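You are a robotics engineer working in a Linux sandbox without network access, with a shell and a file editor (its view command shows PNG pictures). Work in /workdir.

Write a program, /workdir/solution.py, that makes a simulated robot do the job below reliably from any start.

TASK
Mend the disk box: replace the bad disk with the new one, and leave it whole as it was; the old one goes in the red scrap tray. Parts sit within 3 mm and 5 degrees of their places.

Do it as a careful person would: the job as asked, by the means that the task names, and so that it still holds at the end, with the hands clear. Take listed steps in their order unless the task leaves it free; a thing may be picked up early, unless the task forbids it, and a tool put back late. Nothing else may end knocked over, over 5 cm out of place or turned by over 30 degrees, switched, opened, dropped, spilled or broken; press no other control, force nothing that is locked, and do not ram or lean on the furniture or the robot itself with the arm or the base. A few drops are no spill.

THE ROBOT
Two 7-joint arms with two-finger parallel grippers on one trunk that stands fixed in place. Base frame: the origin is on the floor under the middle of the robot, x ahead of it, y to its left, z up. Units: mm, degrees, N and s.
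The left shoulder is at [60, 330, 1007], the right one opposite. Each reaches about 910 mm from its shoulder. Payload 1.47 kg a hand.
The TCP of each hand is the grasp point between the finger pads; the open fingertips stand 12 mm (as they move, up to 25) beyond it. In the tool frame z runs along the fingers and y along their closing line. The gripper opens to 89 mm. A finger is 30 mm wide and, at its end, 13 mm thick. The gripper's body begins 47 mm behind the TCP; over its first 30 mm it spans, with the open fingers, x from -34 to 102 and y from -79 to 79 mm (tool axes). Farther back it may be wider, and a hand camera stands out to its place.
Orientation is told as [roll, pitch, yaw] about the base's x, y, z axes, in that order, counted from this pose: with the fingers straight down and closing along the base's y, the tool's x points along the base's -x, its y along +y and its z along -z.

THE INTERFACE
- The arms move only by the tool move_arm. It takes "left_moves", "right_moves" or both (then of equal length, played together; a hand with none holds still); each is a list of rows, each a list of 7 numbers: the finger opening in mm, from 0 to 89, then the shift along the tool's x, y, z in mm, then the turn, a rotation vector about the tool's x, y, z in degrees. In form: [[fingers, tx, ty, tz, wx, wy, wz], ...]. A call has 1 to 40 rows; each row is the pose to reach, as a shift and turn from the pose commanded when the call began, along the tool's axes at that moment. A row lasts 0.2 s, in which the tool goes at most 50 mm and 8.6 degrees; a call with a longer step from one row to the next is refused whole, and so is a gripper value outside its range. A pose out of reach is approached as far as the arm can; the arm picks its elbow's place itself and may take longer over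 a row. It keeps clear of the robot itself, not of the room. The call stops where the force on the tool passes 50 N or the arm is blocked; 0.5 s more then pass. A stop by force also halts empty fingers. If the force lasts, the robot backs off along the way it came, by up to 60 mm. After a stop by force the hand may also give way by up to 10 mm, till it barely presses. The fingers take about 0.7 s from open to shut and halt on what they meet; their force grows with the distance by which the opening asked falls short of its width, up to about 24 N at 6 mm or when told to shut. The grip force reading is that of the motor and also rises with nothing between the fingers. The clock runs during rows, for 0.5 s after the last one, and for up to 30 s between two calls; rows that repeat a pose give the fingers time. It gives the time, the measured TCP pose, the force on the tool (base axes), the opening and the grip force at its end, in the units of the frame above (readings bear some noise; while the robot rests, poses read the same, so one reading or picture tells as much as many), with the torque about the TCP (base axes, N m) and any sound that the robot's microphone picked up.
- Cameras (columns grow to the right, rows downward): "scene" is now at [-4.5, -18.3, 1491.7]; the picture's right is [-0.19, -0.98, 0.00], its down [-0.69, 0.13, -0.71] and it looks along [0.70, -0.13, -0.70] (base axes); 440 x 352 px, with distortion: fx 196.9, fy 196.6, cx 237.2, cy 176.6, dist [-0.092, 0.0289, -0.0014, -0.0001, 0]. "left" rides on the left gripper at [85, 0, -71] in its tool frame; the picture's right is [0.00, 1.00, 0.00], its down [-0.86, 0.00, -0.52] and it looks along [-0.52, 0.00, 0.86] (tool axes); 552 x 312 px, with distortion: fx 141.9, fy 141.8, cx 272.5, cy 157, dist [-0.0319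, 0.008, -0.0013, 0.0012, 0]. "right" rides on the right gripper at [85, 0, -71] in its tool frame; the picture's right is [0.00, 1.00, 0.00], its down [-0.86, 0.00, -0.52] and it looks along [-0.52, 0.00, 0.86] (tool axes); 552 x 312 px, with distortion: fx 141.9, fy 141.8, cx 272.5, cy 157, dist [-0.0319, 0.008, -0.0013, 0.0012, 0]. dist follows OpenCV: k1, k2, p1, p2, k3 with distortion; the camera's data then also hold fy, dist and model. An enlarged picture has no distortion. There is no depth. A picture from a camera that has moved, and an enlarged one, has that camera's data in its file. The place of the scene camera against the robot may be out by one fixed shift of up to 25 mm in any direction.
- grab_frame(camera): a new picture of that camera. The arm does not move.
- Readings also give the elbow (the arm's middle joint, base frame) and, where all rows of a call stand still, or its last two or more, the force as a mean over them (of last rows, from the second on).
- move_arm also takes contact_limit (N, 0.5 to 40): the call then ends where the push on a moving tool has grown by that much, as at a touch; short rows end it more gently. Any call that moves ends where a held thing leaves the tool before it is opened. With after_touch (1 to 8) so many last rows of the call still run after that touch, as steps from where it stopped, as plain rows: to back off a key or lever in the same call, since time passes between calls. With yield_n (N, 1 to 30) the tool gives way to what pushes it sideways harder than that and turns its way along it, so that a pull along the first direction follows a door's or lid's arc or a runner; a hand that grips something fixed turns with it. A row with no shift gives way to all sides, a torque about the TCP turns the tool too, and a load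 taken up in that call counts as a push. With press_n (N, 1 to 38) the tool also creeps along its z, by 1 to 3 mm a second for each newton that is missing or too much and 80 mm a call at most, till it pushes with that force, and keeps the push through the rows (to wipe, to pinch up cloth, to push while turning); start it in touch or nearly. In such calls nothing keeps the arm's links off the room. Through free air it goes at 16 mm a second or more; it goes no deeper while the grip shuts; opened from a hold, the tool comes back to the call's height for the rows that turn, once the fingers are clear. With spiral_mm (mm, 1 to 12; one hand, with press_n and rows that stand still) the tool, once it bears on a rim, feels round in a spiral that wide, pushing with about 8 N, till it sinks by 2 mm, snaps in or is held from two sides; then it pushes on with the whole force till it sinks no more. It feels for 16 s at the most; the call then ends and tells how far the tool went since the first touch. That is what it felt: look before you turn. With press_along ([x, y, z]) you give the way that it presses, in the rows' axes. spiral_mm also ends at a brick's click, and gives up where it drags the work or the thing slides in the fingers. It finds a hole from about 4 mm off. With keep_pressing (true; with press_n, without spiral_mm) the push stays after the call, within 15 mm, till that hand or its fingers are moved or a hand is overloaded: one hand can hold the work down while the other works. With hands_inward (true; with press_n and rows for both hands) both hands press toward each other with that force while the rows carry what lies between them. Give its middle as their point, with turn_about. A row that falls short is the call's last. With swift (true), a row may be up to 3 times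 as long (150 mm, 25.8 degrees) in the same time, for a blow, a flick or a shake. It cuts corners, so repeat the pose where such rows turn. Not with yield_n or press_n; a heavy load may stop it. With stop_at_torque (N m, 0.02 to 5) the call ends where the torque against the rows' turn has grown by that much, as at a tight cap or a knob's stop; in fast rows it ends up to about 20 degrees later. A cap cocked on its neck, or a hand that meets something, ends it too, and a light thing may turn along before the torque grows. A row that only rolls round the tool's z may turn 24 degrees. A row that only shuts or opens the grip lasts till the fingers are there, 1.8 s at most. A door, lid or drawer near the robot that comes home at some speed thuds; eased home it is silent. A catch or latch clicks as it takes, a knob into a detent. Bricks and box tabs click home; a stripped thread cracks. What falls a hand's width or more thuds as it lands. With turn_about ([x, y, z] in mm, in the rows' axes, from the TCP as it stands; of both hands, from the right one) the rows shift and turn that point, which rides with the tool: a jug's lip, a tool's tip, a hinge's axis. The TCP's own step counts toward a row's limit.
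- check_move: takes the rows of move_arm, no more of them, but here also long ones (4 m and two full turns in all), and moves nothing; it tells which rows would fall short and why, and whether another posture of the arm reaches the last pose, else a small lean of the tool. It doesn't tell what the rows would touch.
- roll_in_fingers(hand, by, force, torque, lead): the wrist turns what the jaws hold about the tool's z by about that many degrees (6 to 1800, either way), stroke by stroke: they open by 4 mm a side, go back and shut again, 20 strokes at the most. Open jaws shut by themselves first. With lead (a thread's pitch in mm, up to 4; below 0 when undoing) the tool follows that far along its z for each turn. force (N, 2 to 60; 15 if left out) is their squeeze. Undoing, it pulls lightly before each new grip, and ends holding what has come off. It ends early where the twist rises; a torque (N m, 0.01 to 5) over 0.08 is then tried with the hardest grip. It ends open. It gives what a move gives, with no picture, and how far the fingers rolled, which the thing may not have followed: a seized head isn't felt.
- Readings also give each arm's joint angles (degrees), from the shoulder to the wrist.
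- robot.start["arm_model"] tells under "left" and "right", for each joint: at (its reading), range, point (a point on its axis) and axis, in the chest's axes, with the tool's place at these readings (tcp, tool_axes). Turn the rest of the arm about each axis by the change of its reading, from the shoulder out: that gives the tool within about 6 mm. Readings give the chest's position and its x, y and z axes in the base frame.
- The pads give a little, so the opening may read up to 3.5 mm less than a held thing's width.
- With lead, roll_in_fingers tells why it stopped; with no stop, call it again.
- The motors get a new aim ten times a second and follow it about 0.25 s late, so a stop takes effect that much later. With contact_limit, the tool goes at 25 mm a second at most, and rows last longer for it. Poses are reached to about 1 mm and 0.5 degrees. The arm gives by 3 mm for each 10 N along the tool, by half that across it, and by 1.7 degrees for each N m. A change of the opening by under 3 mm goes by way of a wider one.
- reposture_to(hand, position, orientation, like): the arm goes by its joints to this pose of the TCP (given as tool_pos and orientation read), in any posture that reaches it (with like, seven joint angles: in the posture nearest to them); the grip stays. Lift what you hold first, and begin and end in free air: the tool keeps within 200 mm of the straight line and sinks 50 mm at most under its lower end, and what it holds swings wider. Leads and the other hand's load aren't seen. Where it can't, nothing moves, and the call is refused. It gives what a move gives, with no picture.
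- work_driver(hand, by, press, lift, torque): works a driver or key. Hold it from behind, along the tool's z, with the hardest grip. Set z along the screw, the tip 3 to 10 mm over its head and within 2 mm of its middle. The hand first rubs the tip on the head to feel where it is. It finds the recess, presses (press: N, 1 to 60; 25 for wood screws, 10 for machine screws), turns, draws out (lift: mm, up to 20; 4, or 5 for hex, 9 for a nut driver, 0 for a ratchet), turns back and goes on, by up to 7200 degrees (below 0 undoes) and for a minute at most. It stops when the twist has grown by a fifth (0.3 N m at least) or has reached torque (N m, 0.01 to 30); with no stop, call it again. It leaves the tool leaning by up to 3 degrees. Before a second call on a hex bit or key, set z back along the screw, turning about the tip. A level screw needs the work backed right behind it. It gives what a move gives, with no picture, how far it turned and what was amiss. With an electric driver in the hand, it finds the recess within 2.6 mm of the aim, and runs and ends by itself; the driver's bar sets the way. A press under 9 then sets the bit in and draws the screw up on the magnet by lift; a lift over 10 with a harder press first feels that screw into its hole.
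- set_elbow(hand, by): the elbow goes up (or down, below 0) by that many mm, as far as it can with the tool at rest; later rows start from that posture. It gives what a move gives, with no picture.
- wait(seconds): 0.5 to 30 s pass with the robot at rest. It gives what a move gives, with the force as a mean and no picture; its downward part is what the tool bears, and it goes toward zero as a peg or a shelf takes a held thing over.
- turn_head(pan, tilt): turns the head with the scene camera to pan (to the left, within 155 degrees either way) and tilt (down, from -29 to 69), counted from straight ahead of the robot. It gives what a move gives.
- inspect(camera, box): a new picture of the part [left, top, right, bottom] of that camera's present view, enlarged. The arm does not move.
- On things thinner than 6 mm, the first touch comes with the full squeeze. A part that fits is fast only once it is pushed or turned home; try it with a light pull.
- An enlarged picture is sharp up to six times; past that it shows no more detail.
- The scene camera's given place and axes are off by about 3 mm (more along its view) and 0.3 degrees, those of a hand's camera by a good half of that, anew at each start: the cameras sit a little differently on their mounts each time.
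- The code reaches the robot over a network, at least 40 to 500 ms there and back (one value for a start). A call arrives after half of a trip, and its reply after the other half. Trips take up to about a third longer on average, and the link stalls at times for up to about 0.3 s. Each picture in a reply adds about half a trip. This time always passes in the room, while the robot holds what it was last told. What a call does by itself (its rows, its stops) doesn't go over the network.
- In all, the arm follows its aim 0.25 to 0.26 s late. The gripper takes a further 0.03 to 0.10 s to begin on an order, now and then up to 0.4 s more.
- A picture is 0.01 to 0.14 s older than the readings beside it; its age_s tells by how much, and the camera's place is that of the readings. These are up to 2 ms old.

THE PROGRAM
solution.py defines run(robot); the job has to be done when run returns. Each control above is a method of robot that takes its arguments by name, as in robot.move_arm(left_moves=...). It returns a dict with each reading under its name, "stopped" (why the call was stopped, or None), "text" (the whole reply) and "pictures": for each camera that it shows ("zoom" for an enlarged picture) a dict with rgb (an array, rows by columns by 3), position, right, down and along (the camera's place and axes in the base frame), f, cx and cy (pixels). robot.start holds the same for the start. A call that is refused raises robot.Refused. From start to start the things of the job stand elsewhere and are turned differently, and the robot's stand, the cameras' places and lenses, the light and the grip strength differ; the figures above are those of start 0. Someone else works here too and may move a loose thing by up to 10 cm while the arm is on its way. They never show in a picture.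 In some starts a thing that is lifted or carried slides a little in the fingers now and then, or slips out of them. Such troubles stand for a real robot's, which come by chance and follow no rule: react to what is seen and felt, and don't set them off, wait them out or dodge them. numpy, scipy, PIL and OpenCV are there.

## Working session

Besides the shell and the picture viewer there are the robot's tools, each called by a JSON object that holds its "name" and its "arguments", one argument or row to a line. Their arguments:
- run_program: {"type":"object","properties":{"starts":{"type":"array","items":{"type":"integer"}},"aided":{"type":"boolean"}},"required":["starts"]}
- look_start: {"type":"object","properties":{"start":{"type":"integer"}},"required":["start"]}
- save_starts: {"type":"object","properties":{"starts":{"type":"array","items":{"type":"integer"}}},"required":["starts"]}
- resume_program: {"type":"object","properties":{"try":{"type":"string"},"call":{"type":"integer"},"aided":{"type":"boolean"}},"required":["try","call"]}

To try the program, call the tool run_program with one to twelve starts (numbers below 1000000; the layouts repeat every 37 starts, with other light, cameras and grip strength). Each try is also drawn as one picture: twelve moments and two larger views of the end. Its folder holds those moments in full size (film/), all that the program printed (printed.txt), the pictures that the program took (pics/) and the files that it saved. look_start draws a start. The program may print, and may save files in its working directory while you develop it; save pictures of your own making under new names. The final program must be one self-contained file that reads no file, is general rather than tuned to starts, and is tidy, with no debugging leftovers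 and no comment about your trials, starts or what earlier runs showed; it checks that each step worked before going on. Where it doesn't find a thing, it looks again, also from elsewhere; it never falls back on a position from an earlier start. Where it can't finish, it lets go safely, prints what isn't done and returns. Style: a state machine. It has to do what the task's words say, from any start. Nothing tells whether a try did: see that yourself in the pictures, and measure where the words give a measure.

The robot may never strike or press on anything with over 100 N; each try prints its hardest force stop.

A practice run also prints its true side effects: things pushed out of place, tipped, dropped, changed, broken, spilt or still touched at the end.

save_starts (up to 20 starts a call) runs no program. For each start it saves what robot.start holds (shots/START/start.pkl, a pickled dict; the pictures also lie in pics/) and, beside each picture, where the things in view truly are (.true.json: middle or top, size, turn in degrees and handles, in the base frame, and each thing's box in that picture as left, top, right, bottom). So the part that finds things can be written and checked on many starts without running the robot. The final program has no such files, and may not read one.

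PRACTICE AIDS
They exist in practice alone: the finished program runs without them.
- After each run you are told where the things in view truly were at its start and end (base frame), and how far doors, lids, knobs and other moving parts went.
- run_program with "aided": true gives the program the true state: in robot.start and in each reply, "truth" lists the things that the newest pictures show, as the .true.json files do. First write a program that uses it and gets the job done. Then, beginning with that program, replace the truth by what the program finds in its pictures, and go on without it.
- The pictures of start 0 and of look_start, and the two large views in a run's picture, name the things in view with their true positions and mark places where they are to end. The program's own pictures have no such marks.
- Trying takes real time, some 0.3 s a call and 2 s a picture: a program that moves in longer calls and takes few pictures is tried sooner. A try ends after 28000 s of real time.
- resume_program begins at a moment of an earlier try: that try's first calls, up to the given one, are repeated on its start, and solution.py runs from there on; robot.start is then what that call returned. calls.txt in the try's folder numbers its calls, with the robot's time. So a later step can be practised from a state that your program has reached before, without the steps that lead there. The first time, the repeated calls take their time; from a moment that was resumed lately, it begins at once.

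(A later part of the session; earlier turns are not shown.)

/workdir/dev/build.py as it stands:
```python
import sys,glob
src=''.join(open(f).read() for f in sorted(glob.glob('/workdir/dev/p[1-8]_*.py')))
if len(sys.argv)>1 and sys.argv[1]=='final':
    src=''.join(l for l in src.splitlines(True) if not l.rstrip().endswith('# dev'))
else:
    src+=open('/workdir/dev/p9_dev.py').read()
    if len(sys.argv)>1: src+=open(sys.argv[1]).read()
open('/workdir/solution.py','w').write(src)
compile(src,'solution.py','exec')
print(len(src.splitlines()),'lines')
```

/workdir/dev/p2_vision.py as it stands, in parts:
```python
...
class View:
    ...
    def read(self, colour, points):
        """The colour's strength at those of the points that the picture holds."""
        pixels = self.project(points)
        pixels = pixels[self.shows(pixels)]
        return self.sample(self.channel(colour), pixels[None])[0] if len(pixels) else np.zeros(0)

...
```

```bash
cd /workdir; sed -n 520,1000p solution.py
```

```text
    return max(pose, pose @ turn(Z, 180), key=lambda pose: sum(shown(pose, view) for view in views) + pose[1, 1])


def fingertip(width):
    """How far the fingertips stand beyond the TCP at an opening."""
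    return 25 - 13 * (width / 89) ** 2


def gripper(width, padding=0.0):
    """The gripper and the wrist in the tool's frame."""
    tip = fingertip(width)
    blocks = [Block((0, 0, -97), (72, 164, 100)), Block((-39, 0, -130), (78, 80, 60)),
              Block((0, 0, -220), (100, 100, 150))]
    for side in (-1, 1):
        blocks += [Block((0, side * (width / 2 + 6.5), tip - 35), (30, 13, 70)),
                   Block((0, side * (width / 2 + 22), tip - 57), (36, 36, 36))]
    return Shape([block._replace(size=np.add(block.size, 2 * padding)) for block in blocks])


def hands(tools, width):
    """The gripper and its camera at each of the tool poses, as (shape, pose) pairs."""
    shape = Shape(gripper(width).blocks + [Block((70, 0, -76), (68, 90, 58))])
    return [(shape, tool) for tool in tools]


LID = Shape([Block((0, 0, 8.8), (17.4, 59.2, 15.6), 'dark', 2.75), Block((0, 0, 0), (127.4, 116.1, 0), 'pale'),
             Block((0, 0, -LID_HEIGHT / 2), (127.4, 116.1, LID_HEIGHT))], 'dark', [(0, 0, 10)])
BAR = Shape([Block((0, 0, -5.65), (21.8, 103.9, 11.3), 'orange', 1.9)]
            + [Block((0, y, 19 - BAR_HEIGHT), (11, 11, 38), 'orange') for y in (-46.7, 46.7)],
            'orange', [(0, 0, -6)], 35)
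GOOD_DISK = disk_top('white')
BODY = Shape([Block((0, 0, 59.5), (127, 116, 119)), Block((-65.15, 0, 64.55), (0, 99.2, 94.1), 'dark')])
CLOSED_BOX = Shape(BODY.blocks + LID.placed(z=LID_SEAT), 'dark', [(0, 0, LID_SEAT + 10)])
OPEN_BOX = Shape(BODY.blocks + [Block((0, 0, 122.35), (119.5, 108.2, 5.7), 'dark')]
                 + [Block((0, y, 128.5), (6, 6, 7)) for y in (-46.7, 46.7)])
HOLDER = Shape([Block((0, 0, 2.5), (122, 54, 5)), Block((0, 0, 22.5), (114, 32, 45))])
TRAY = Shape([Block((0, 0, 20), (177, 127, 40), 'tray')], 'tray', [(0, 0, 20)], 70)
TRAY_WALLS = Shape([Block((x, 0, 20), (3, 130, 40)) for x in (-88.5, 88.5)]
                   + [Block((0, y, 20), (180, 3, 40)) for y in (-63.5, 63.5)])
# The bench's frame lies at its front right corner, the placard's at its foot, from where it leans back.
BENCH = Shape([Block((400, 700, -30), (800, 1400, 60))])
PLACARD, PLACARD_LEAN = Shape([Block((15, 700, 150), (30, 1400, 300))]), 25


# ---------------------------------------------------------------- arm and camera

class Trouble(Exception):
    """A step did not work."""


class Dropped(Trouble):
    """The held part has left the fingers."""


class Short(Trouble):
    """The arm did not reach its aim."""


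class Stuck(Trouble):
    """A trouble that is not likely to pass with another try."""


SHOULDER, WRIST = np.array([60.0, -330.0, 1007.0]), (0, 0, -247)
EASY_JOINTS = [5, 0, 10, 90, -5, 70, -165]


def overreach(tool):
    """By how much a tool pose lies beyond the right arm's reach."""
    axis, back = tool[:3, 2], SHOULDER - apply(tool, WRIST)
    return np.linalg.norm(back - 76 * unit(back - (back @ axis) * axis)) - 649


def wrist_turn(tool):
    """The tool's heading, counted round the side on which the wrist has play."""
    return wrap(heading(tool) + 100) - 100


def at_ease(tool):
    """Whether a tool pose is within reach and leaves the wrist some play. Near the trunk it can turn less far."""
    ahead = apply(tool, WRIST)[0]
    return (overreach(tool) < -6 and tilt(tool) > 100 and ahead > 290
            and (-210 if ahead > 430 else -140) < wrist_turn(tool) < 15)


def within_reach(tool):
    """The tool pose, drawn level toward the shoulder until it is reached with ease."""
    while overreach(tool) > -6:
        tool = shift(*2 * unit((SHOULDER - tool[:3, 3]) * (1, 1, 0))) @ tool
    return tool


def swing(start, end, share):
    """Blends two tool poses, turning about the vertical on the side on which the wrist has play."""
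    first, last = wrist_turn(start), wrist_turn(end)
    return spun(blend(spun(start, -first), spun(end, -last), share), first + share * (last - first))


def pose_of(reading, side):
    pose = shift(*reading[f'{side}_tool_pos'])
    pose[:3, :3] = Rotation.from_euler('xyz', reading[f'{side}_orientation'], degrees=True).as_matrix()
    return pose @ DOWN


class Arm:
    """The right arm. aim is the commanded tool pose, from which the rows of a move are counted."""

    def __init__(self, robot):
        self.robot, self.reading = robot, robot.start
        self.aim, self.opening = self.pose, 89.0
        self.heard = ''

    @property
    def pose(self):
        return pose_of(self.reading, 'right')

    @property
    def width(self):
        return self.reading['right_width']

    @property
    def force(self):
        return np.array(self.reading['right_wrist_force'])

    @property
    def snapped(self):
        """Whether a catch was heard to take, and not to let go since."""
        return self.heard.rfind('snap') > self.heard.rfind('pop')

    def rows(self, poses):
        return [[self.opening, *to_six(inverse(self.aim) @ pose).round(3).tolist()] for pose in poses]

    def reaches(self, poses):
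        """Whether the arm could go through the poses from where it is."""
        way = [swing(a, b, share) for a, b in zip([self.aim] + poses, poses) for share in (0.25, 0.5, 0.75, 1)]
        return 'fall short' not in self.robot.check_move(right_moves=self.rows(way))['text']

    def follow(self, poses, trust=0.6, **options):
        """Runs through the poses, a row each; tells whether it got to the end without a stop.

        trust is the weight of the last pose, against the measured one, in the new aim. Under load the arm lags.
        """
        for first in range(0, len(poses), 40):
            batch = poses[first:first + 40]
            self.reading = self.robot.move_arm(right_moves=self.rows(batch), **options)
            self.heard += ''.join(line for line in self.reading['text'].splitlines() if line.startswith('heard'))
            stop, loaded = self.reading['stopped'], np.linalg.norm(self.force) > 10
            short = 'out of reach' in self.reading['text'] or (gap(self.pose, batch[-1])[0] > 12 and not loaded)
            self.aim = self.pose if stop or short else blend(self.pose, batch[-1], 1.0 if loaded else trust)
            if stop and 'left the tool' in stop:
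                raise Dropped('the part slipped out of the fingers')
            if stop or short:
                return not stop
        return True

    def glide(self, path, speed=160.0):
        """Goes to a pose, or along a path of poses over 0 to 1, starting and ending softly."""
        if not callable(path):
            path = partial(swing, self.aim, path)
        marks = [path(part) for part in np.linspace(0, 1, 13)]
        distance, angle = 12 * np.max([gap(a, b) for a, b in zip(marks, marks[1:])], axis=0)
        count = int(np.ceil(max(distance / speed, angle / 38) * np.pi / 2 / 0.2)) + 2
        offset = inverse(marks[0]) @ self.aim
        parts = (1 - np.cos(np.pi * np.arange(1, count + 1) / count)) / 2
        if not self.follow([path(part) @ blend(offset, np.eye(4), min(1, 4 * part)) for part in parts]):
            raise Trouble('the arm was stopped on its way')
        if gap(marks[-1], self.pose)[0] > 12:
            raise Short('the arm fell short of its aim')

    def feel(self, target, limit, step=4.0):
        """Creeps toward a pose; tells whether it met a push of limit (N) on the way."""
        distance, angle = gap(self.aim, target)
        count = int(max(distance / step, angle / 3)) + 1
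        poses = [blend(self.aim, target, (row + 1) / count) for row in range(count)]
        return not self.follow(poses, contact_limit=limit)

    def settle(self, target):
        """Trims what is left of the way to a pose that the tool is about at."""
        for _ in range(2):
            distance, angle = gap(target, self.pose)
            if distance < 1.0 and angle < 0.6:
                break
            self.follow([self.aim @ from_six(0.7 * to_six(inverse(self.pose) @ target))] * 2)

    def push(self, force, steps, until):
        """Feels its way to a vertical force on the tool, with none from the side; tells whether until() came true."""
        for _ in range(steps):
            if until():
                return True
            self.follow([shift(*np.clip(0.2 * (self.force - force * Z), -1.2, 1.2)) @ self.aim] * 3, trust=1.0)
        return until()

    def fingers(self, opening):
        self.opening = float(opening)
        self.follow([self.aim] * 3)

    def reposture(self, target):
        orientation = Rotation.from_matrix((target @ DOWN)[:3, :3]).as_euler('xyz', degrees=True)
        self.reading = self.robot.reposture_to(hand='right', position=target[:3, 3].tolist(),
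                                               orientation=orientation.tolist(), like=EASY_JOINTS)
        self.aim = self.pose

    def cramped(self):
        joints = self.reading['right_joint angles']
        return abs(joints[0]) > 60 or abs(joints[2]) > 60 or abs(joints[4]) > 80


class Camera:
    """The right hand's camera."""

    def __init__(self, robot, arm):
        self.robot, self.arm = robot, arm
        self.mount, self.white = np.eye(4), np.ones(3)
        self.finder = View(robot.start['pictures']['right'])
        self.offset = inverse(arm.pose) @ self.finder.given

    def wide(self):
        return View(self.robot.grab_frame(camera='right')['pictures']['right'], self.mount, self.white)

    def zoom(self, points, margin=14):
        """An enlarged view of the points."""
        self.finder.given = self.arm.pose @ self.offset
        pixels = self.finder.project(points)
        low = np.clip(pixels.min(axis=0) - margin, 0, self.finder.size - 60)
        high = np.clip(pixels.max(axis=0) + margin, low + 60, self.finder.size)
        reply = self.robot.inspect(camera='right', box=[int(value) for value in (*low, *high)])
        return View(reply['pictures']['zoom'], self.mount, self.white)


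# ---------------------------------------------------------------- what is known of the bench

# tool is the tool's pose in the part's frame, and shape what the camera sees of the part from there.
# The fingers hold width; they open to opening for it, and feel their way in over the last depth.
# The part is still held well when it has slid by slack.
Grasp = namedtuple('Grasp', 'tool shape width opening depth slack', defaults=(38, 7))


def lid_grasps():
    """The usual grasp across the knob, then others across it and along it, from both sides and leaning."""
    ways = [(-90, 18, 50), (90, 18, 50), (0, 59, 84), (180, 59, 84)]
    return [Grasp(tool_pose((0, 0, 1.5 + abs(lean) / 4), yaw, lean) @ shift(z=-fingertip(width)), LID, width, opening)
            for (yaw, width, opening), lean in product(ways, (0, 15, -15))]


def disk_grasps(colour, usual):
    """The usual grasp at a disk's top, then deep ones from all round its rim, with the camera on either side."""
    grasps, whole = [Grasp(usual, disk_top(colour), 20, 38)], whole_disk(colour)
    half = np.array(DISK_BODY.size) / 2
    for side, roll, lean in product((0, -20, 20, -40, 40), (0, 180), range(-180, 180, 10)):
        axes = tool_pose((0, 0, 0), 0, lean)
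        tool = axes @ shift(side, 0, 32 - abs(axes[:3, 2]) @ half) @ turn(Z, roll)
        if np.all(abs(tool[:3, 3]) < half - 5):
            grasps.append(Grasp(shift(*DISK_BODY.middle) @ tool, whole, 20, 44, 62, 18))
    return grasps


def bar_grasps():
    """The usual grasp, so shallow that the fingertips keep off the disks, then others from all sides.

    Those close across the beam, across a leg either way, or on the beam's top and underside.
    """
    grasps = [Grasp(tool_pose((0, 0, 15.5), -90), BAR, 22, 45)]
    spots = [(shift(0, 38, -6) @ turn(Z, 90), 22, 15), (shift(0, 46.7, -36) @ turn(Z, 90), 11, 17),
             (shift(0, 46.7, -32), 11, 21), *((shift(6, y, -5.6) @ turn(X, 90), 11, 25) for y in (-18, 18))]
    for (spot, width, back), twin, roll, lean in product(spots, (0, 180), (0, 180), range(0, 360, 15)):
        tool = turn(Z, twin) @ spot @ turn(Y, lean) @ turn(Z, roll) @ shift(z=-back)
        if clearance(hands([tool], width + 2), [(BAR, np.eye(4))]) > 0:
            grasps.append(Grasp(tool, BAR, width, width + 16))
    return grasps


def resting(shape, rotation):
    """The pose in which a shape, so turned, rests on a level plane with its middle over the origin."""
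    corners = apply(rotation, shape.corners())
    return shift(*-(corners.min(axis=0) + np.ptp(corners, axis=0) * (0.5, 0.5, 0))) @ rotation


class Part:
    """A part to be handled.

    The first of grasps is its usual one. shape tells it from straight above, and whole from any side.
    seat is its place in the box's frame, and aside the place where it is best set down.
    lies are the ways in which it can rest on the bench: upright, then toppled by each of topples.
    pose is where it rests (None if not known), and hold its pose in the tool's frame.
    """

    def __init__(self, name, height, weight, grasps, seat, aside, topples=()):
        self.name, self.height, self.weight, self.seat, self.aside = name, height, weight, seat, aside
        self.grasps, self.usual, self.shape, self.whole = grasps, grasps[0], grasps[0].shape, grasps[-1].shape
        self.lies = [resting(self.shape, rotation) for rotation in (np.eye(4), *topples)]
        self.pose = self.hold = self.taken_from = None
        self.fast = False

    def over(self, pose, foot):
        """A pose of the part, raised if need be so that its lowest corner is at the height foot."""
        return raised(pose, max(foot - heights([(self.shape, pose)]).min(), 0))


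class Scene:
    def __init__(self):
        self.box = self.tray = self.holder = self.mat = self.furniture = None
        self.lid = Part('lid', LID_HEIGHT, 1.3, lid_grasps(), shift(z=LID_SEAT), (-105, -150))
        self.bar = Part('clamp bar', BAR_HEIGHT, 0.4, bar_grasps(), shift(z=BAR_SEAT), (-150, 0),
                        [turn(X, 90), turn(X, -90), turn(Y, 180), turn(Y, 82), turn(Y, -82)])
        self.bad = Part('bad disk', DISK_HEIGHT, 4.0, disk_grasps('red', tool_pose((-3, 0, 2), 0, 10)),
                        None, (30, -220))
        self.new = Part('new disk', DISK_HEIGHT, 4.0, disk_grasps('green', tool_pose((-6, 0, 3), 0, 20)),
                        None, (30, -220))
        self.disks, self.parts = [self.bad, self.new], [self.lid, self.bar, self.bad, self.new]

    def seat(self, part):
        return self.box @ part.seat

    def seated(self, part, distance=3.0, angle=4.0):
        return part.pose is not None and part.seat is not None and near(part.pose, self.seat(part), distance, angle)

    def fitted(self, part):
        return part.fast and self.seated(part)

    def on_bench(self, part):
        return tilt(part.pose) < 4 and abs(part.pose[2, 3] - self.box[2, 3] - part.height) < 4

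    def in_tray(self, part):
        middle = apply(inverse(self.tray) @ part.pose, (0, 0, -part.height / 2))
        return bool(np.all(abs(middle) < (45, 30, 40)))

    def near_box(self, point):
        return np.linalg.norm((point - self.box[:3, 3])[:2]) < 380

    def could_rest(self, part, pose):
        """Whether a part in a pose is neither sunk in the bench, nor afloat over it, nor in the other disk."""
        corners = apply(pose, part.whole.corners())
        others = [(disk.whole, disk.pose) for disk in self.disks if disk is not part and disk.pose is not None]
        return (self.near_box(corners.mean(axis=0)) and -20 < corners[:, 2].min() - self.box[2, 3] < 150
                and not (others and clearance([(part.whole, pose)], others) < -8))

    def settled(self, part, pose):
        """The nearest pose in which the part rests on the bench in one of its lies."""
        lie = max(part.lies, key=lambda lie: lie[2, :3] @ pose[2, :3])
        foot = level(pose @ inverse(lie))
        return raised(foot, (self.box - foot)[2, 3]) @ lie

    def move_box(self, pose):
        """Takes a new pose for the box, and with it for the parts that sit in it."""
        for part in filter(self.seated, self.parts):
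            part.pose = pose @ part.seat
        self.box = pose

    def open_box(self):
        """The box with its good disk, or with both disks as long as they have not been told apart."""
        slots = [slot for slot in SLOTS if self.bad.seat is None or slot != self.bad.seat[1, 3]]
        labels = GOOD_DISK.blocks if len(slots) == 1 else [DISK_BODY]
        return Shape(OPEN_BOX.blocks + [block for slot in slots for block in Shape(labels).placed(0, slot, DISK_SEAT)])

    def things(self, without=None):
        """All that stands on the bench, as (shape, pose) pairs."""
        things = [(self.open_box(), self.box), (HOLDER, self.holder), (TRAY_WALLS, self.tray)]
        things += [(part.whole, part.pose) for part in self.parts if part is not without]
        return [(shape, pose) for shape, pose in things if pose is not None]

    def room(self, part, pose, grasp):
        """The least gap that the hand has to anything else on its way down to a grasp of the part in a pose."""
        tool = pose @ grasp.tool
        above = [within_reach(raised(tool @ shift(z=-grasp.depth), height)) for height in (0, 40, 80, 120)]
        return clearance(hands([tool] + above, grasp.opening), self.things(part) + self.furniture)

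    def takes(self, part, pose, grasp):
        """Whether the arm has ease and the hand has room for a grasp of the part in a pose."""
        return at_ease(pose @ grasp.tool) and self.room(part, pose, grasp) > 2

    def passage(self, part, grasp, start, goal):
        """The least height of its foot at which the part can be carried from over one pose to over another."""
        things, margin = self.things(part) + self.furniture, 10 if part is self.lid else 16
        foot = self.box[2, 3] + 20
        while foot < self.box[2, 3] + 270:
            ends = [part.over(pose, foot) @ grasp.tool for pose in (start, goal)]
            tools = [swing(*ends, share) for share in np.linspace(0, 1, 14)]
            lack = max(margin - clearance([(part.shape, tool @ inverse(grasp.tool)) for tool in tools], things),
                       5 - clearance(hands(tools, grasp.width), things))
            if lack < 0:
                break
            foot += lack + 0.5
        return foot

    def map_mat(self, view):
        """Notes where the bench's mat is bare, and from its edges where the bench and the placard are.

        What this view cannot show stays as it was seen before.
        """
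        steps = np.arange(-350, 351, 2.5)
        points = apply(self.box, np.stack(np.meshgrid(steps, steps, [0.0], indexing='ij'), -1)[:, :, 0])
        points, earlier = self.mat or (points, False)
        pixels = view.project(points)
        mat, green = (view.sample(view.channel(colour), pixels) for colour in ('mat', 'board'))
        bare = (mat > 0.035) & (green < np.median(green[mat > 0.035]) + 0.1) & view.shows(pixels)
        count, patches, sizes, _ = cv2.connectedComponentsWithStats(cv2.erode(bare.astype(np.uint8), np.ones((3, 3))))
        if count < 2:
            raise Trouble('the bench was not found')
        seen = Shape([]).seen(np.eye(4), view, points.reshape(-1, 3), self.things()).reshape(bare.shape)
        self.mat = points, bare | earlier & (cv2.erode(seen.astype(np.uint8), np.ones((7, 7))) == 0)
        if self.furniture is None:
            mat = patches == 1 + np.argmax(sizes[1:, cv2.CC_STAT_AREA])
            xs, ys = (steps[mat.sum(axis=axis) > 20] for axis in (1, 0))
            self.furniture = [(BENCH, self.box @ shift(xs[0] - BENCH_RIM, ys[0] - BENCH_RIM)),
                              (PLACARD, self.box @ shift(xs[-1], ys[0]) @ turn(Y, PLACARD_LEAN))]

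    def free_places(self, part, lie, grasps):
        """Poses, well apart, in which the part can rest on the mat in a lie and be taken by one of the grasps.

        The nearest to its preferred place comes first.
        """
        points, bare = self.mat
        window = (np.ptp(apply(lie, part.shape.corners()), axis=0)[1::-1] + 18) // 5 * 2 + 1
        places = points[::2, ::2][cv2.blur(bare.astype(np.float32), window.astype(int))[::2, ::2] > 0.985]
        places = places[np.argsort(np.linalg.norm(places - apply(self.box, (*part.aside, 0)), axis=1))[:1000]]
        while len(places):
            pose = shift(*places[0]) @ turn(Z, heading(self.box)) @ lie
            high = part.over(pose, self.box[2, 3] + 150)
            free = (clearance([(part.shape, pose)], self.things(part)) > 12
                    and any(overreach(high @ grasp.tool) < 0 and self.takes(part, pose, grasp) for grasp in grasps))
            places = places[np.linalg.norm(places - places[0], axis=1) > (25 if free else min(len(grasps), 12))]
            if free:
                yield pose

    def ways_up(self, part):
        """Moves, each a grasp and a place, that stand the part up on the mat, or else lead to one that does."""
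        handy, onward = [grasp for grasp in part.grasps if self.takes(part, part.pose, grasp)], [part.usual]
        for lie in part.lies if handy else []:
            places = [place for yaw in (0, -45, -90, 45, 90, 180)
                      for place in islice(self.free_places(part, turn(Z, yaw) @ lie, onward), 5)]
            handy.sort(key=lambda grasp: -min(tilt(part.pose @ grasp.tool), tilt(lie @ grasp.tool)) // 15)
            yield from product(handy, [place for place in places if not near(place, part.pose, 20, 20)])
            onward = onward + [grasp for grasp in part.grasps if any(self.takes(part, at, grasp) for at in places)]


# ---------------------------------------------------------------- the job

# delivery is the state that brings the part to its goal, and done tells whether it is there.
Step = namedtuple('Step', 'words part delivery done')

FIRST_LOOKOUTS = [tool_pose((540, -240, 1150), 0, 15), tool_pose((480, -420, 1150), -20, 15),
                  tool_pose((520, -60, 1150), -30, 15)]
# These are in the box's frame.
LOOKOUTS = [tool_pose((-140, -40, 410), 0, 15), tool_pose((-50, -250, 380), 0, 15), tool_pose((-110, 130, 380), 0, 15)]
OVER_BOX = [tool_pose((-10, 0, 235), 0, 10), tool_pose((-10, 0, 235), -90)]
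WORK_SPACE = [(-190, -200, 0), (-190, 200, 0), (130, -200, 150), (130, 200, 150)]
TRIES = 9


class Job:
    """The state machine: each state is a method that does one thing, checks it and names the next state."""

    def __init__(self, robot):
        self.robot, self.arm, self.scene = robot, Arm(robot), Scene()
        self.camera = Camera(robot, self.arm)
        scene = self.scene
        self.steps = [Step('take off the lid', scene.lid, 'set_aside', scene.on_bench),
                      Step('take off the clamp bar', scene.bar, 'set_aside', scene.on_bench),
                      Step('put the bad disk in the scrap tray', scene.bad, 'scrap', scene.in_tray),
                      Step('fit the new disk', scene.new, 'fit', scene.fitted),
                      Step('put the clamp bar back', scene.bar, 'fit', scene.fitted),
                      Step('put the lid back', scene.lid, 'fit', scene.fitted)]
        # The present move: how the part is held, where it goes, by which state, and how high its foot passes.
        self.grip = self.goal = self.delivery = self.level = None
        self.holding, self.tries = False, 0

    @property
    def part(self):
        return self.steps[0].part

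    def run(self):
        state = 'clear_view'
        while self.steps and self.tries < TRIES:
            try:
                state = getattr(self, state)()
            except (Trouble, self.robot.Refused) as trouble:
                print(f'Trouble in trying to {self.steps[0].words}: {trouble}.')
                self.tries += 3 if isinstance(trouble, Stuck) else 1
                self.make_safe(trouble)
                state = 'find_box' if self.scene.furniture is None else 'unwind'
        if self.scene.box is not None:
            with suppress(Trouble, self.robot.Refused):
```

```bash
cd /workdir; sed -n 1000,1489p solution.py
```

```text
            with suppress(Trouble, self.robot.Refused):
                self.overview()
        if self.steps:
            print('Not done: ' + ', '.join(step.words for step in self.steps) + '.')
        else:
            print('The disk box is mended.')

    # ------------------------------------------------------------ states that look

    def clear_view(self):
        """Parks the left hand beside the work."""
        way = to_six(inverse(pose_of(self.robot.start, 'left')) @ tool_pose((380, 380, 1130), -20))
        count = int(max(np.linalg.norm(way[:3]) / 35, np.linalg.norm(way[3:]) / 6)) + 1
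        self.robot.move_arm(left_moves=[[89.0, *(way * (row + 1) / count).tolist()] for row in range(count)])
        return 'find_box'

    def find_box(self):
        for lookout in FIRST_LOOKOUTS:
            self.arm.reposture(lookout)
            views = [self.camera.wide()]
            found = search(CLOSED_BOX, views, shift(z=750), range(-40, 41, 10), range(-90, 91, 15),
                           lambda point: 350 < point[0] < 950 and -750 < point[1] < 300)
            for guess, _ in found[:3]:
                pose, quality = fit(CLOSED_BOX, guess, views, (10, 10, 20, 0, 0, 5), 8)
                if quality > 0.5:
                    self.scene.box = pose
                    return 'measure_box'
        raise Stuck('the disk box was not found')

    def measure_box(self):
        """Measures the box and the camera's mount together, from three sides, and takes the lid for white."""
        scene, camera, views = self.scene, self.camera, []
        pose = scene.box
        for station in (tool_pose((-110, 0, 290), 0, 25), tool_pose((-20, 0, 280), -10), tool_pose((-10, 0, 250), -90)):
            self.arm.glide(within_reach(scene.box @ station))
            views.append(camera.zoom(apply(pose, CLOSED_BOX.corners())))
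            if len(views) == 1:
                pose = narrow(CLOSED_BOX, pose, views, 8, 3).pose
                pose = fit(CLOSED_BOX, pose, views, (10, 10, 20, 0, 0, 5), 4).pose
        for reach in (4, 2):
            pose, quality = fit(CLOSED_BOX, pose, views, (5, 5, 5, 0, 0, 2), reach, mount_freedom=[2] * 3 + [0.2] * 3)
        if quality < 0.6:
            raise Trouble('the disk box could not be measured')
        plate = views[1].project(apply(pose, [(x, y, LID_SEAT) for x in (-45, -30) for y in range(-40, 41, 5)]))
        white = np.median(View.sample(views[1].rgb, plate[None])[0], axis=0) * camera.white
        scene.box, camera.mount, camera.white = pose, views[0].mount, white / white.mean()
        scene.lid.pose, scene.bar.pose = scene.seat(scene.lid), scene.seat(scene.bar)
        return 'look_round'

    def look_round(self):
        """Finds the tray, the new disk in its holder, and the bench's edges."""
        scene = self.scene
        view = self.overview()
        self.find_tray(view)
        self.find(scene.new)
        scene.holder = raised(level(scene.new.pose), -DISK_IN_HOLDER)
        scene.map_mat(view)
        return 'plan'

    def read_labels(self):
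        """Tells the bad disk by its red labels."""
        scene = self.scene
        seats = [shift(0, slot, DISK_SEAT) for slot in SLOTS]
        labels = np.concatenate([key + grid(6, 2) for key in GOOD_DISK.keys])
        for station in OVER_BOX:
            self.travel(scene.box @ station)
            self.track_box(2)
            view = self.camera.zoom(apply(scene.box, OPEN_BOX.corners()))
            red = [np.mean(view.read('red', apply(scene.box @ seat, labels)) > 0.4) for seat in seats]
            if max(red) > 0.3 and min(red) < 0.1:
                scene.bad.seat = scene.new.seat = seats[np.argmax(red)]
                scene.bad.pose = scene.seat(scene.bad)
                return 'plan'
        raise Stuck('the bad disk could not be told from the good one')

    def locate(self):
        """Looks for a part that is not where it was, after a look at whether the box itself has moved."""
        scene = self.scene
        self.overview()
        with suppress(Trouble):
            if self.track_box(8):
                self.travel(scene.box @ raised(OVER_BOX[0], 45))
                self.track_box(0)
        self.find(self.part)
        return 'plan'

    def check(self):
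        self.confirm(8)
        return 'plan' if self.grip is self.part.usual else 'unwind'

    def unwind(self):
        """Gets the arm out of a cramped posture that a trouble or an unusual grasp has left it in."""
        if self.arm.cramped():
            self.overview()
        return 'plan'

    # ------------------------------------------------------------ states that choose

    def plan(self):
        """Chooses what the present step needs next."""
        step, part, scene = self.steps[0], self.part, self.scene
        if part.seat is None:
            return 'read_labels'
        if part.pose is None:
            return 'locate'
        if step.done(part):
            self.steps.pop(0)
            self.tries = 0
            return 'plan'
        self.grip, self.delivery, self.goal = part.usual, step.delivery, scene.seat(part)
        if step.delivery == 'set_aside':
            self.goal = self.free_place()
        if step.delivery == 'scrap':
            self.find_tray(self.overview())
            self.goal = scene.tray @ shift(55, 0, TRAY_FLOOR + DISK_HEIGHT) @ turn(Z, -90)
        square = tilt(part.pose) < 6 and abs(heading(part.pose) - heading(scene.box)) < 12
        if square or part not in scene.disks:
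            handy = (tilt(part.pose) < 35 and scene.room(part, part.pose, part.usual) > -3
                     and overreach(part.pose @ part.usual.tool @ shift(z=-part.usual.depth)) < 2)
        else:
            handy = self.workable(part.usual, self.goal)
        return 'grasp' if handy else 'plan_rescue'

    def plan_rescue(self):
        """Chooses a move by which a part that lies askew is stood up on the mat, or comes nearer to that."""
        part, scene = self.part, self.scene
        scene.map_mat(self.overview(LOOKOUTS[1]))
        for self.grip, self.goal in scene.ways_up(part):
            if self.workable(self.grip, self.goal):
                self.delivery, self.tries = 'set_aside', self.tries + 1
                return 'grasp'
        part.pose = None
        raise Stuck(f'the {part.name} lies where the fingers cannot take it')

    def free_place(self):
        part, scene = self.part, self.scene
        scene.map_mat(self.overview())
        for place in scene.free_places(part, part.lies[0], [part.usual]):
            return place
        raise Stuck(f'there is no room on the mat for the {part.name}')

    def workable(self, grasp, goal):
        """Whether the part can be taken by a grasp and brought to a goal."""
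        part, scene = self.part, self.scene
        if not (scene.takes(part, part.pose, grasp) and scene.takes(part, goal, grasp)):
            return False
        foot = scene.passage(part, grasp, part.pose, goal)
        way = [pose @ grasp.tool for pose in (part.pose, part.over(part.pose, foot), part.over(goal, foot), goal)]
        return max(map(overreach, way)) < -3 and self.arm.reaches(way)

    # ------------------------------------------------------------ states that move a part

    def grasp(self):
        part, grip, arm = self.part, self.grip, self.arm
        self.travel(part.pose @ grip.tool @ shift(z=-grip.depth - 7), grip.opening)
        self.confirm(8)
        tool = part.pose @ grip.tool
        arm.glide(tool @ shift(z=-grip.depth))
        arm.feel(tool, 5)
        reached = gap(arm.pose, tool)[0] < 3.5
        self.confirm(4)
        if not reached:
            raise Trouble(f'the fingers could not be brought round the {part.name}')
        arm.settle(part.pose @ grip.tool)
        arm.fingers(0)
        if abs(arm.width - grip.width) > 3:
            raise Trouble(f'the fingers did not close on the {part.name}')
        self.holding, part.fast, part.hold = True, False, inverse(arm.pose) @ part.pose
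        part.hold[1, 3], part.taken_from = inverse(grip.tool)[1, 3], part.pose
        return 'press_home' if self.delivery == 'fit' and self.scene.seated(part) else 'lift'

    def lift(self):
        """Draws the part out of whatever holds it, up to where it has a free way to its goal."""
        part, arm = self.part, self.arm
        if arm.feel(raised(arm.aim, 14), 25, 3):
            raise Trouble(f'the {part.name} does not come free')
        self.rise(self.goal)
        if self.feel_hold() > self.grip.slack:
            raise Trouble(f'the {part.name} has slid down in the fingers')
        return self.delivery

    def set_aside(self):
        part = self.part
        for pose in (part.over(self.goal, self.level), raised(self.goal, 20)):
            self.carry(pose)
            self.feel_hold()
        if self.lower(self.goal, 20, -8) is None:
            raise Trouble(f'the {part.name} did not touch the bench')
        self.release()
        part.pose = self.goal
        return 'check'

    def scrap(self):
        """Stands the disk's foot in the tray, leans the disk over and lets it slide off the fingers."""
        part, arm, scene = self.part, self.arm, self.scene
        foot = shift(z=-DISK_HEIGHT)

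        def leaning(x, z, lean):
            return scene.tray @ shift(x, 0, z) @ turn(Z, -90) @ turn(X, lean) @ inverse(part.hold @ foot)

        start, end = arm.aim @ part.hold @ foot, part.over(self.goal, self.level) @ foot
        arm.glide(lambda share: blend(start, end, share) @ turn(X, 50 * share) @ inverse(part.hold @ foot))
        self.find_tray(self.camera.wide())
        arm.glide(leaning(72, 66, 55))
        self.feel_hold()
        arm.glide(leaning(74, TRAY_FLOOR + 20, 55), 60)
        if not arm.feel(leaning(74, TRAY_FLOOR, 55), 2.5, 1.5):
            raise Trouble(f'the {part.name} did not touch the floor of the tray')
        self.holding, part.pose = False, None
        for opening in (35, 55, 72, 89):
            arm.fingers(opening)
        arm.glide(shift(*30 * (arm.aim @ part.hold)[:3, 2]) @ arm.aim, 40)
        arm.glide(raised(arm.aim, 140))
        self.find_tray(self.overview())
        lying = scene.tray @ shift(-DISK_HEIGHT / 2, 0, TRAY_FLOOR + 10) @ turn(Z, -90) @ turn(X, 90)
        part.pose = self.survey(part, [lying])
        return 'plan'

    def fit(self):
        """Brings the part over its seat and lowers it in. If it slides in ahead of the fingers, it is taken anew."""
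        part, arm = self.part, self.arm
        if self.track_box(2):
            self.rise(self.scene.seat(part))
        seat = self.scene.seat(part)
        depth = (part.over(seat, self.level) - seat)[2, 3]
        self.carry(self.lifted(seat, depth))
        self.feel_hold()
        left = self.lower(seat, depth, 11, 7)
        slid = self.feel_hold()
        if left is None or gap(arm.pose @ part.hold, seat)[0] < 11 and slid < 12:
            return 'press_home'
        if left > 30:
            raise Trouble(f'the {part.name} is blocked on its way in')
        self.release()
        part.pose = seat
        return 'check'

    def press_home(self):
        """Pushes the part into its catch. If no snap is heard, a light pull must show that it is fast."""
        part, arm = self.part, self.arm
        seat = self.scene.seat(part)
        arm.heard = ''
        left = (arm.pose @ part.hold)[2, 3] - seat[2, 3]
        arm.settle(raised(seat, left) @ inverse(part.hold))
        arm.feel(raised(seat, -3) @ inverse(part.hold), 8, 1.2)
        arm.push(32, 20, lambda: arm.force[2] > (8 if arm.snapped else 26))
        held = arm.snapped
        arm.heard = ''
        if not held:
            loose = arm.pose[2, 3] + 2.5
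            arm.push(-part.weight - 6, 30, lambda: arm.force[2] < -part.weight - 1.8 or arm.pose[2, 3] > loose)
            held = arm.pose[2, 3] < loose
        arm.push(0, 10, lambda: np.linalg.norm(arm.force) < 6)
        self.release()
        part.pose, part.fast = seat, held and 'pop' not in arm.heard
        self.confirm(8)
        if not self.scene.fitted(part):
            raise Trouble(f'the {part.name} is not fast in its place')
        return 'plan'

    # ------------------------------------------------------------ looking

    def overview(self, lookout=LOOKOUTS[0]):
        """A wide view from high up, where the arm also gets back into an easy posture."""
        arm, target = self.arm, within_reach(self.scene.box @ lookout)
        with suppress(Short):
            self.travel(target, 89)
        for _ in range(3):
            if arm.cramped() and arm.pose[2, 3] > target[2, 3] - 50:
                with suppress(self.robot.Refused):
                    arm.reposture(target)
        return self.camera.wide()

    def hand_screens(self):
        """What the hand and its load hide."""
        tool = self.arm.pose
        load = [(self.part.shape, tool @ self.part.hold)] if self.holding else []
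        return [(gripper(self.arm.width, 2), tool)] + load

    def track_box(self, tolerance):
        """Checks where the box stands; tells whether it has moved by more than the tolerance."""
        scene, camera = self.scene, self.camera
        resting = [part for part in scene.parts if part.pose is not None and not (self.holding and part is self.part)]
        screens = self.hand_screens() + [(part.shape, part.pose) for part in resting]
        shapes = [scene.open_box()] + ([CLOSED_BOX] if scene.lid.pose is None else [])
        for afar, shape in product((False, True), shapes):
            pose = narrow(shape, scene.box, [camera.wide()], 120, 15, screens).pose if afar else scene.box
            views = [camera.zoom(apply(pose, shape.corners()))]
            poses = [narrow(shape, pose, views, radius, 3, screens).pose for radius in (8, 60)]
            here, there = (fit(shape, pose, views, (3, 3, 0, 0, 0, 2), 3, screens) for pose in poses)
            pose, quality = there if there.quality > here.quality + 0.2 else here
            if quality > 0.45:
                moved = not near(pose, scene.box, tolerance, 0.6 * tolerance)
                if moved:
                    scene.move_box(pose)
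                return moved
        raise Trouble('the disk box is not where it was')

    def find_tray(self, view):
        scene = self.scene
        measure = partial(fit, TRAY, views=[view], freedom=(10, 10, 0, 0, 0, 5), reach=8,
                          screens=self.hand_screens() + [(BODY, scene.box)])
        pose, quality = NO_FIT if scene.tray is None else measure(scene.tray)
        if quality < 0.35:
            for guess, _ in search(TRAY, [view], scene.box, range(-90, 90, 15), [0], scene.near_box)[:1]:
                pose, quality = measure(guess)
        if quality < 0.3:
            raise Trouble('the scrap tray was not found')
        scene.tray = shift(*pose[:3, 3]) @ turn(Z, wrap(heading(pose), 180))

    def find(self, part):
        """Searches the bench for a part, and takes a close look at what may be it."""
        for guesses in self.sightings(part):
            part.pose = self.survey(part, guesses)
            if part.pose is not None:
                return
        raise Stuck(f'the {part.name} was not found')

    def sightings(self, part):
        """Lists of poses that a part seems to have, from one lookout after another, by its lies or by its labels.

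        Last come the places where it may have fallen out of the fingers.
        """
        scene, wide, enlarged = self.scene, [], []
        rises = [0, DISK_IN_HOLDER - DISK_HEIGHT]
        if part.seat is not None:
            rises += [part.seat[2, 3] - part.height + lift for lift in (0, 20, 40)]
        for lookout in LOOKOUTS:
            wide.insert(0, self.overview(lookout))
            enlarged.append(self.camera.zoom(apply(scene.box, WORK_SPACE)))
            found = [search(part.shape, wide, scene.box @ lie, range(-90, 90, 15), rises, scene.near_box)
                     for lie in part.lies]
            found = best_first(fits[0] for fits in found if fits)
            if found and found[0].quality > 0.22:
                yield [pose for pose, quality in found if quality > 0.15]
            pose, quality = recognise(part.whole, enlarged, [], partial(scene.could_rest, part), scene.things(part))
            if quality > 0.3:
                yield [pose]
        if part.taken_from is not None:
            yield from ([part.taken_from], [scene.seat(part)])

    def survey(self, part, guesses):
        """The pose of a part that is about at the first of the guesses, from close looks from two sides, or None.

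        Lid and bar look the same from both ends, and are taken to have turned as little as may be.
        """
        scene, screens = self.scene, self.scene.things(part)
        for _ in range(2):
            corners, views = apply(guesses[0], part.whole.corners()), []
            height = max(corners[:, 2].max() + 90, heights(screens).max() + 70)
            for side in (-70, 70):
                with suppress(Short):
                    self.travel(tool_pose((*corners[:, :2].mean(axis=0) + (35, side), height), -8, 15), 89)
                views.append(self.camera.zoom(corners, 22))
            guesses = guesses + [narrow(part.whole, guess, views, 15, 10, screens).pose for guess in guesses]
            pose, quality = recognise(part.whole, views, guesses, partial(scene.could_rest, part), screens)
            if quality < 0.5:
                return None
            if abs(apply(pose, part.whole.corners()).mean(axis=0) - corners.mean(axis=0)).max() < 15:
                break
            guesses = [pose]
        if part in scene.disks:
            return fit(part.whole, right_way_round(part.whole, pose, views, screens), views, [4] * 6, 2, screens).pose
        if part.taken_from is not None and pose[:3, 1] @ part.taken_from[:3, 1] < 0:
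            pose = pose @ turn(Z, 180)
        rest = scene.settled(part, pose)
        rested = fit(part.whole, rest, views, (4, 4, 0, 0, 0, 4), 3, screens, shift(*rest[:3, 3]))
        return rested.pose if near(rest, pose, 12, 15) and rested.quality > quality - 0.12 else pose

    def confirm(self, tolerance):
        """Measures the part under the hand anew, and checks that it is where it was thought to be.

        It is also sought farther off, since most of its edges still match after a shift along them.
        """
        part, shape, scene, screens = self.part, self.grip.shape, self.scene, self.hand_screens()
        guess = part.pose
        views = [self.camera.zoom(apply(guess, shape.marks()), 22)]
        if self.grip is part.usual:
            poses = [narrow(shape, guess, views, radius, 6, screens).pose for radius in (9, 90)]
            pose, quality = best_first(fit(shape, pose, views, (5, 5, 3, 2, 2, 4), 3, screens) for pose in poses)[0]
            flat = fit(shape, level(raised(pose, (guess - pose)[2, 3])), views, (5, 5, 0, 0, 0, 4), 3, screens)
            if flat.quality > quality - 0.12 + 0.03 * tilt(pose):
                pose, quality = flat
        else:
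            pose, quality = fit(shape, guess, views, (0.5, 2, 0.5, 0.5, 0.3, 0.5), 2.5, screens, guess @ self.grip.tool)
        part.pose = pose if quality > 0.5 and near(pose, guess, 10, 15) else None
        if scene.seated(part, 2.5, 2.5):
            part.pose = scene.seat(part)
        if part.pose is None or not near(pose, guess, tolerance, 6):
            raise Trouble(f'the {part.name} is not where it was')

    def feel_hold(self):
        """Measures how the held part lies in the fingers, and tells how far it has slid between them."""
        part, shape, tool, screens = self.part, self.grip.shape, self.arm.pose, self.hand_screens()[:1]
        views = [self.camera.zoom(apply(tool @ part.hold, shape.marks()), 22)]
        best = fit(shape, tool @ part.hold, views, (1, 0.3, 1, 0.3, 0.7, 0.3), 1.5, screens, tool)
        for drop in (4, 10, 16, 22):
            slid = fit(shape, raised(tool @ part.hold, -drop), views, (4, 0.3, 4, 0.3, 4, 0.3), 5, screens, tool)
            best = slid if slid.quality > best.quality + 0.03 else best
        if best.quality > 0.45:
            part.hold = inverse(tool) @ best.pose
        return np.linalg.norm((part.hold @ self.grip.tool)[:3, 3])

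    # ------------------------------------------------------------ handling

    def travel(self, target, opening=None):
        """Brings the empty hand to a pose, or as near as it reaches, over whatever stands on the bench."""
        arm, scene = self.arm, self.scene
        hang = max(tool[2, 3] - heights(hands([tool], 40)).min() for tool in (arm.aim, target))
        height = max(heights(scene.things()).max() + 18, scene.box[2, 3] + 207) + hang
        far = np.linalg.norm((target - arm.aim)[:2, 3]) > 30 or gap(arm.aim, target)[1] > 15
        if far and arm.aim[2, 3] < height - 8:
            arm.glide(within_reach(raised(arm.aim, height - arm.aim[2, 3])))
        arm.opening = float(opening or arm.opening)
        if far and target[2, 3] < height - 8:
            arm.glide(within_reach(raised(target, height - target[2, 3])), 220)
        arm.glide(within_reach(target), 220)

    def lifted(self, pose, lift):
        """The part's pose at a lift over another. A far lid leans toward the robot as it rises, to stay in reach."""
        part = self.part
        far = part is self.scene.lid and overreach(raised(pose @ self.grip.tool, 66)) > -25
        lean = 6 * np.clip((lift - 12) / 45, 0, 1) if far else 0
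        foot = apply(pose, (0, 0, -part.height))
        return shift(*foot + lift * Z) @ turn(Y, -lean) @ shift(*-foot) @ pose

    def rise(self, goal):
        """Takes the held part straight up to where it has a free way to a goal."""
        part, arm = self.part, self.arm
        start = arm.aim @ part.hold
        self.level = self.scene.passage(part, self.grip, level(start) if tilt(start) < 7 else start, goal)
        lift = (part.over(start, self.level) - start)[2, 3]
        arm.glide(lambda share: self.lifted(start, lift * share) @ inverse(part.hold), 90)

    def carry(self, pose):
        self.arm.glide(pose @ inverse(self.part.hold))

    def lower(self, goal, start, end, limit=4):
        """Lowers the held part toward a goal, from one lift to another; gives the lift at which it bears, or None."""
        arm = self.arm

        def tool(lift):
            return self.lifted(goal, lift) @ inverse(self.part.hold)

        arm.glide(tool(start))
        arm.settle(tool(start))
        free, lift, step = arm.force[2], start, min(3.0, (start - end) / 20)
        while lift > end + 1:
            if arm.follow([tool(lift) for lift in [*np.arange(lift - step, end, -step), end]], contact_limit=limit):
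                break
            before, lift = lift, start - (tool(start) - arm.pose)[2, 3]
            if arm.force[2] > free + limit or lift > before - 1.5:
                return lift
        return None

    def release(self):
        arm = self.arm
        arm.fingers(max(self.grip.opening, arm.opening))
        self.holding = False
        arm.glide(within_reach(arm.aim @ shift(z=-self.grip.depth - 7)), 80)

    def put_back(self):
        part = self.part
        if np.linalg.norm((self.arm.aim @ part.hold - part.pose)[:2, 3]) > 15:
            self.rise(part.pose)
            self.carry(self.lifted(part.pose, (part.over(part.pose, self.level) - part.pose)[2, 3]))
        self.feel_hold()
        self.lower(part.pose, max((self.arm.aim @ part.hold - part.pose)[2, 3], 0), -8)

    def make_safe(self, trouble):
        """Puts a held part back where it came from, or else down where it is, and takes the hand up and clear."""
        arm, scene = self.arm, self.scene
        for set_down in (self.put_back, lambda: arm.feel(raised(arm.aim, -250), 4)):
            try:
                if self.holding and not isinstance(trouble, Dropped):
                    set_down()
                break
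            except (Trouble, self.robot.Refused) as further:
                trouble = further
        if self.holding:
            self.holding, self.part.pose = False, None
        if self.grip is not None and arm.aim[2, 3] < scene.box[2, 3] + 320:
            with suppress(Trouble, self.robot.Refused):
                self.release()
            with suppress(Trouble, self.robot.Refused):
                arm.glide(within_reach(raised(arm.aim, max(scene.box[2, 3] + 320 - arm.aim[2, 3], 0))), 100)


def run(robot):
    Job(robot).run()
```

```bash
cd /workdir/dev; tail -c 100 p2_vision.py | cat -A | tail -3; head -3 p3_models.py | cat -A; for f in p1_geom.py p2_vision.py p3_models.py p4_arm.py p5_scene.py p6_job.py; do echo $f; head -3 $f | cut -c1-60; done; python3 - <<'E'
import re
s=open('/workdir/solution.py').read().split('\n')
for i,l in enumerate(s):
    if l.startswith('# ------') and not (s[i-1]=='' and s[i-2]==''): print(i+1,l)
E
python3 -m pyflakes ../solution.py; python3 -m pycodestyle --max-line-length=120 ../solution.py | head
```

```text
se, views, [5] * 6, 3, screens) for pose, _ in fits[:3]]$
    return best_first(fits + [NO_FIT])[0]$
$
# ---------------------------------------------------------------- the parts$
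$
# The box's frame lies on the bench under its middle, with x from its front to its back. The frames of lid,$
p1_geom.py
"""Mend the disk box: take off lid and clamp bar, scrap the 

The right arm does the work. Its hand camera finds each part
p2_vision.py
# ----------------------------------------------------------

class View:
p3_models.py
# ----------------------------------------------------------

# The box's frame lies on the bench under its middle, with x
p4_arm.py
# ----------------------------------------------------------

class Trouble(Exception):
p5_scene.py
# ----------------------------------------------------------

# tool is the tool's pose in the part's frame, and shape wha
p6_job.py
# ----------------------------------------------------------

# delivery is the state that brings the part to its goal, an
483 # ---------------------------------------------------------------- the parts
python3.13: No module named pyflakes
python3.13: No module named pycodestyle
```

```bash
cd /workdir/dev; echo >> p2_vision.py; python3 build.py final; sed -n 478,486p ../solution.py; mkdir -p old6; cp p[1-6]_*.py old6/; cp ../solution.py old6/final_solution.py; md5sum ../solution.py
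```

```text
1490 lines
    fits = [fit(shape, pose, views, [10] * 6, 8, screens) for pose in guesses + [pose for pose, _ in told[:8]]]
    fits = best_first(found for found in fits if allowed(found.pose) and labelled(shape, found.pose, views, screens))
    fits = [fit(shape, pose, views, [5] * 6, 3, screens) for pose, _ in fits[:3]]
    return best_first(fits + [NO_FIT])[0]


# ---------------------------------------------------------------- the parts

# The box's frame lies on the bench under its middle, with x from its front to its back. The frames of lid,
22aadbf8def6df1e2978b008ba3163ea  ../solution.py
```

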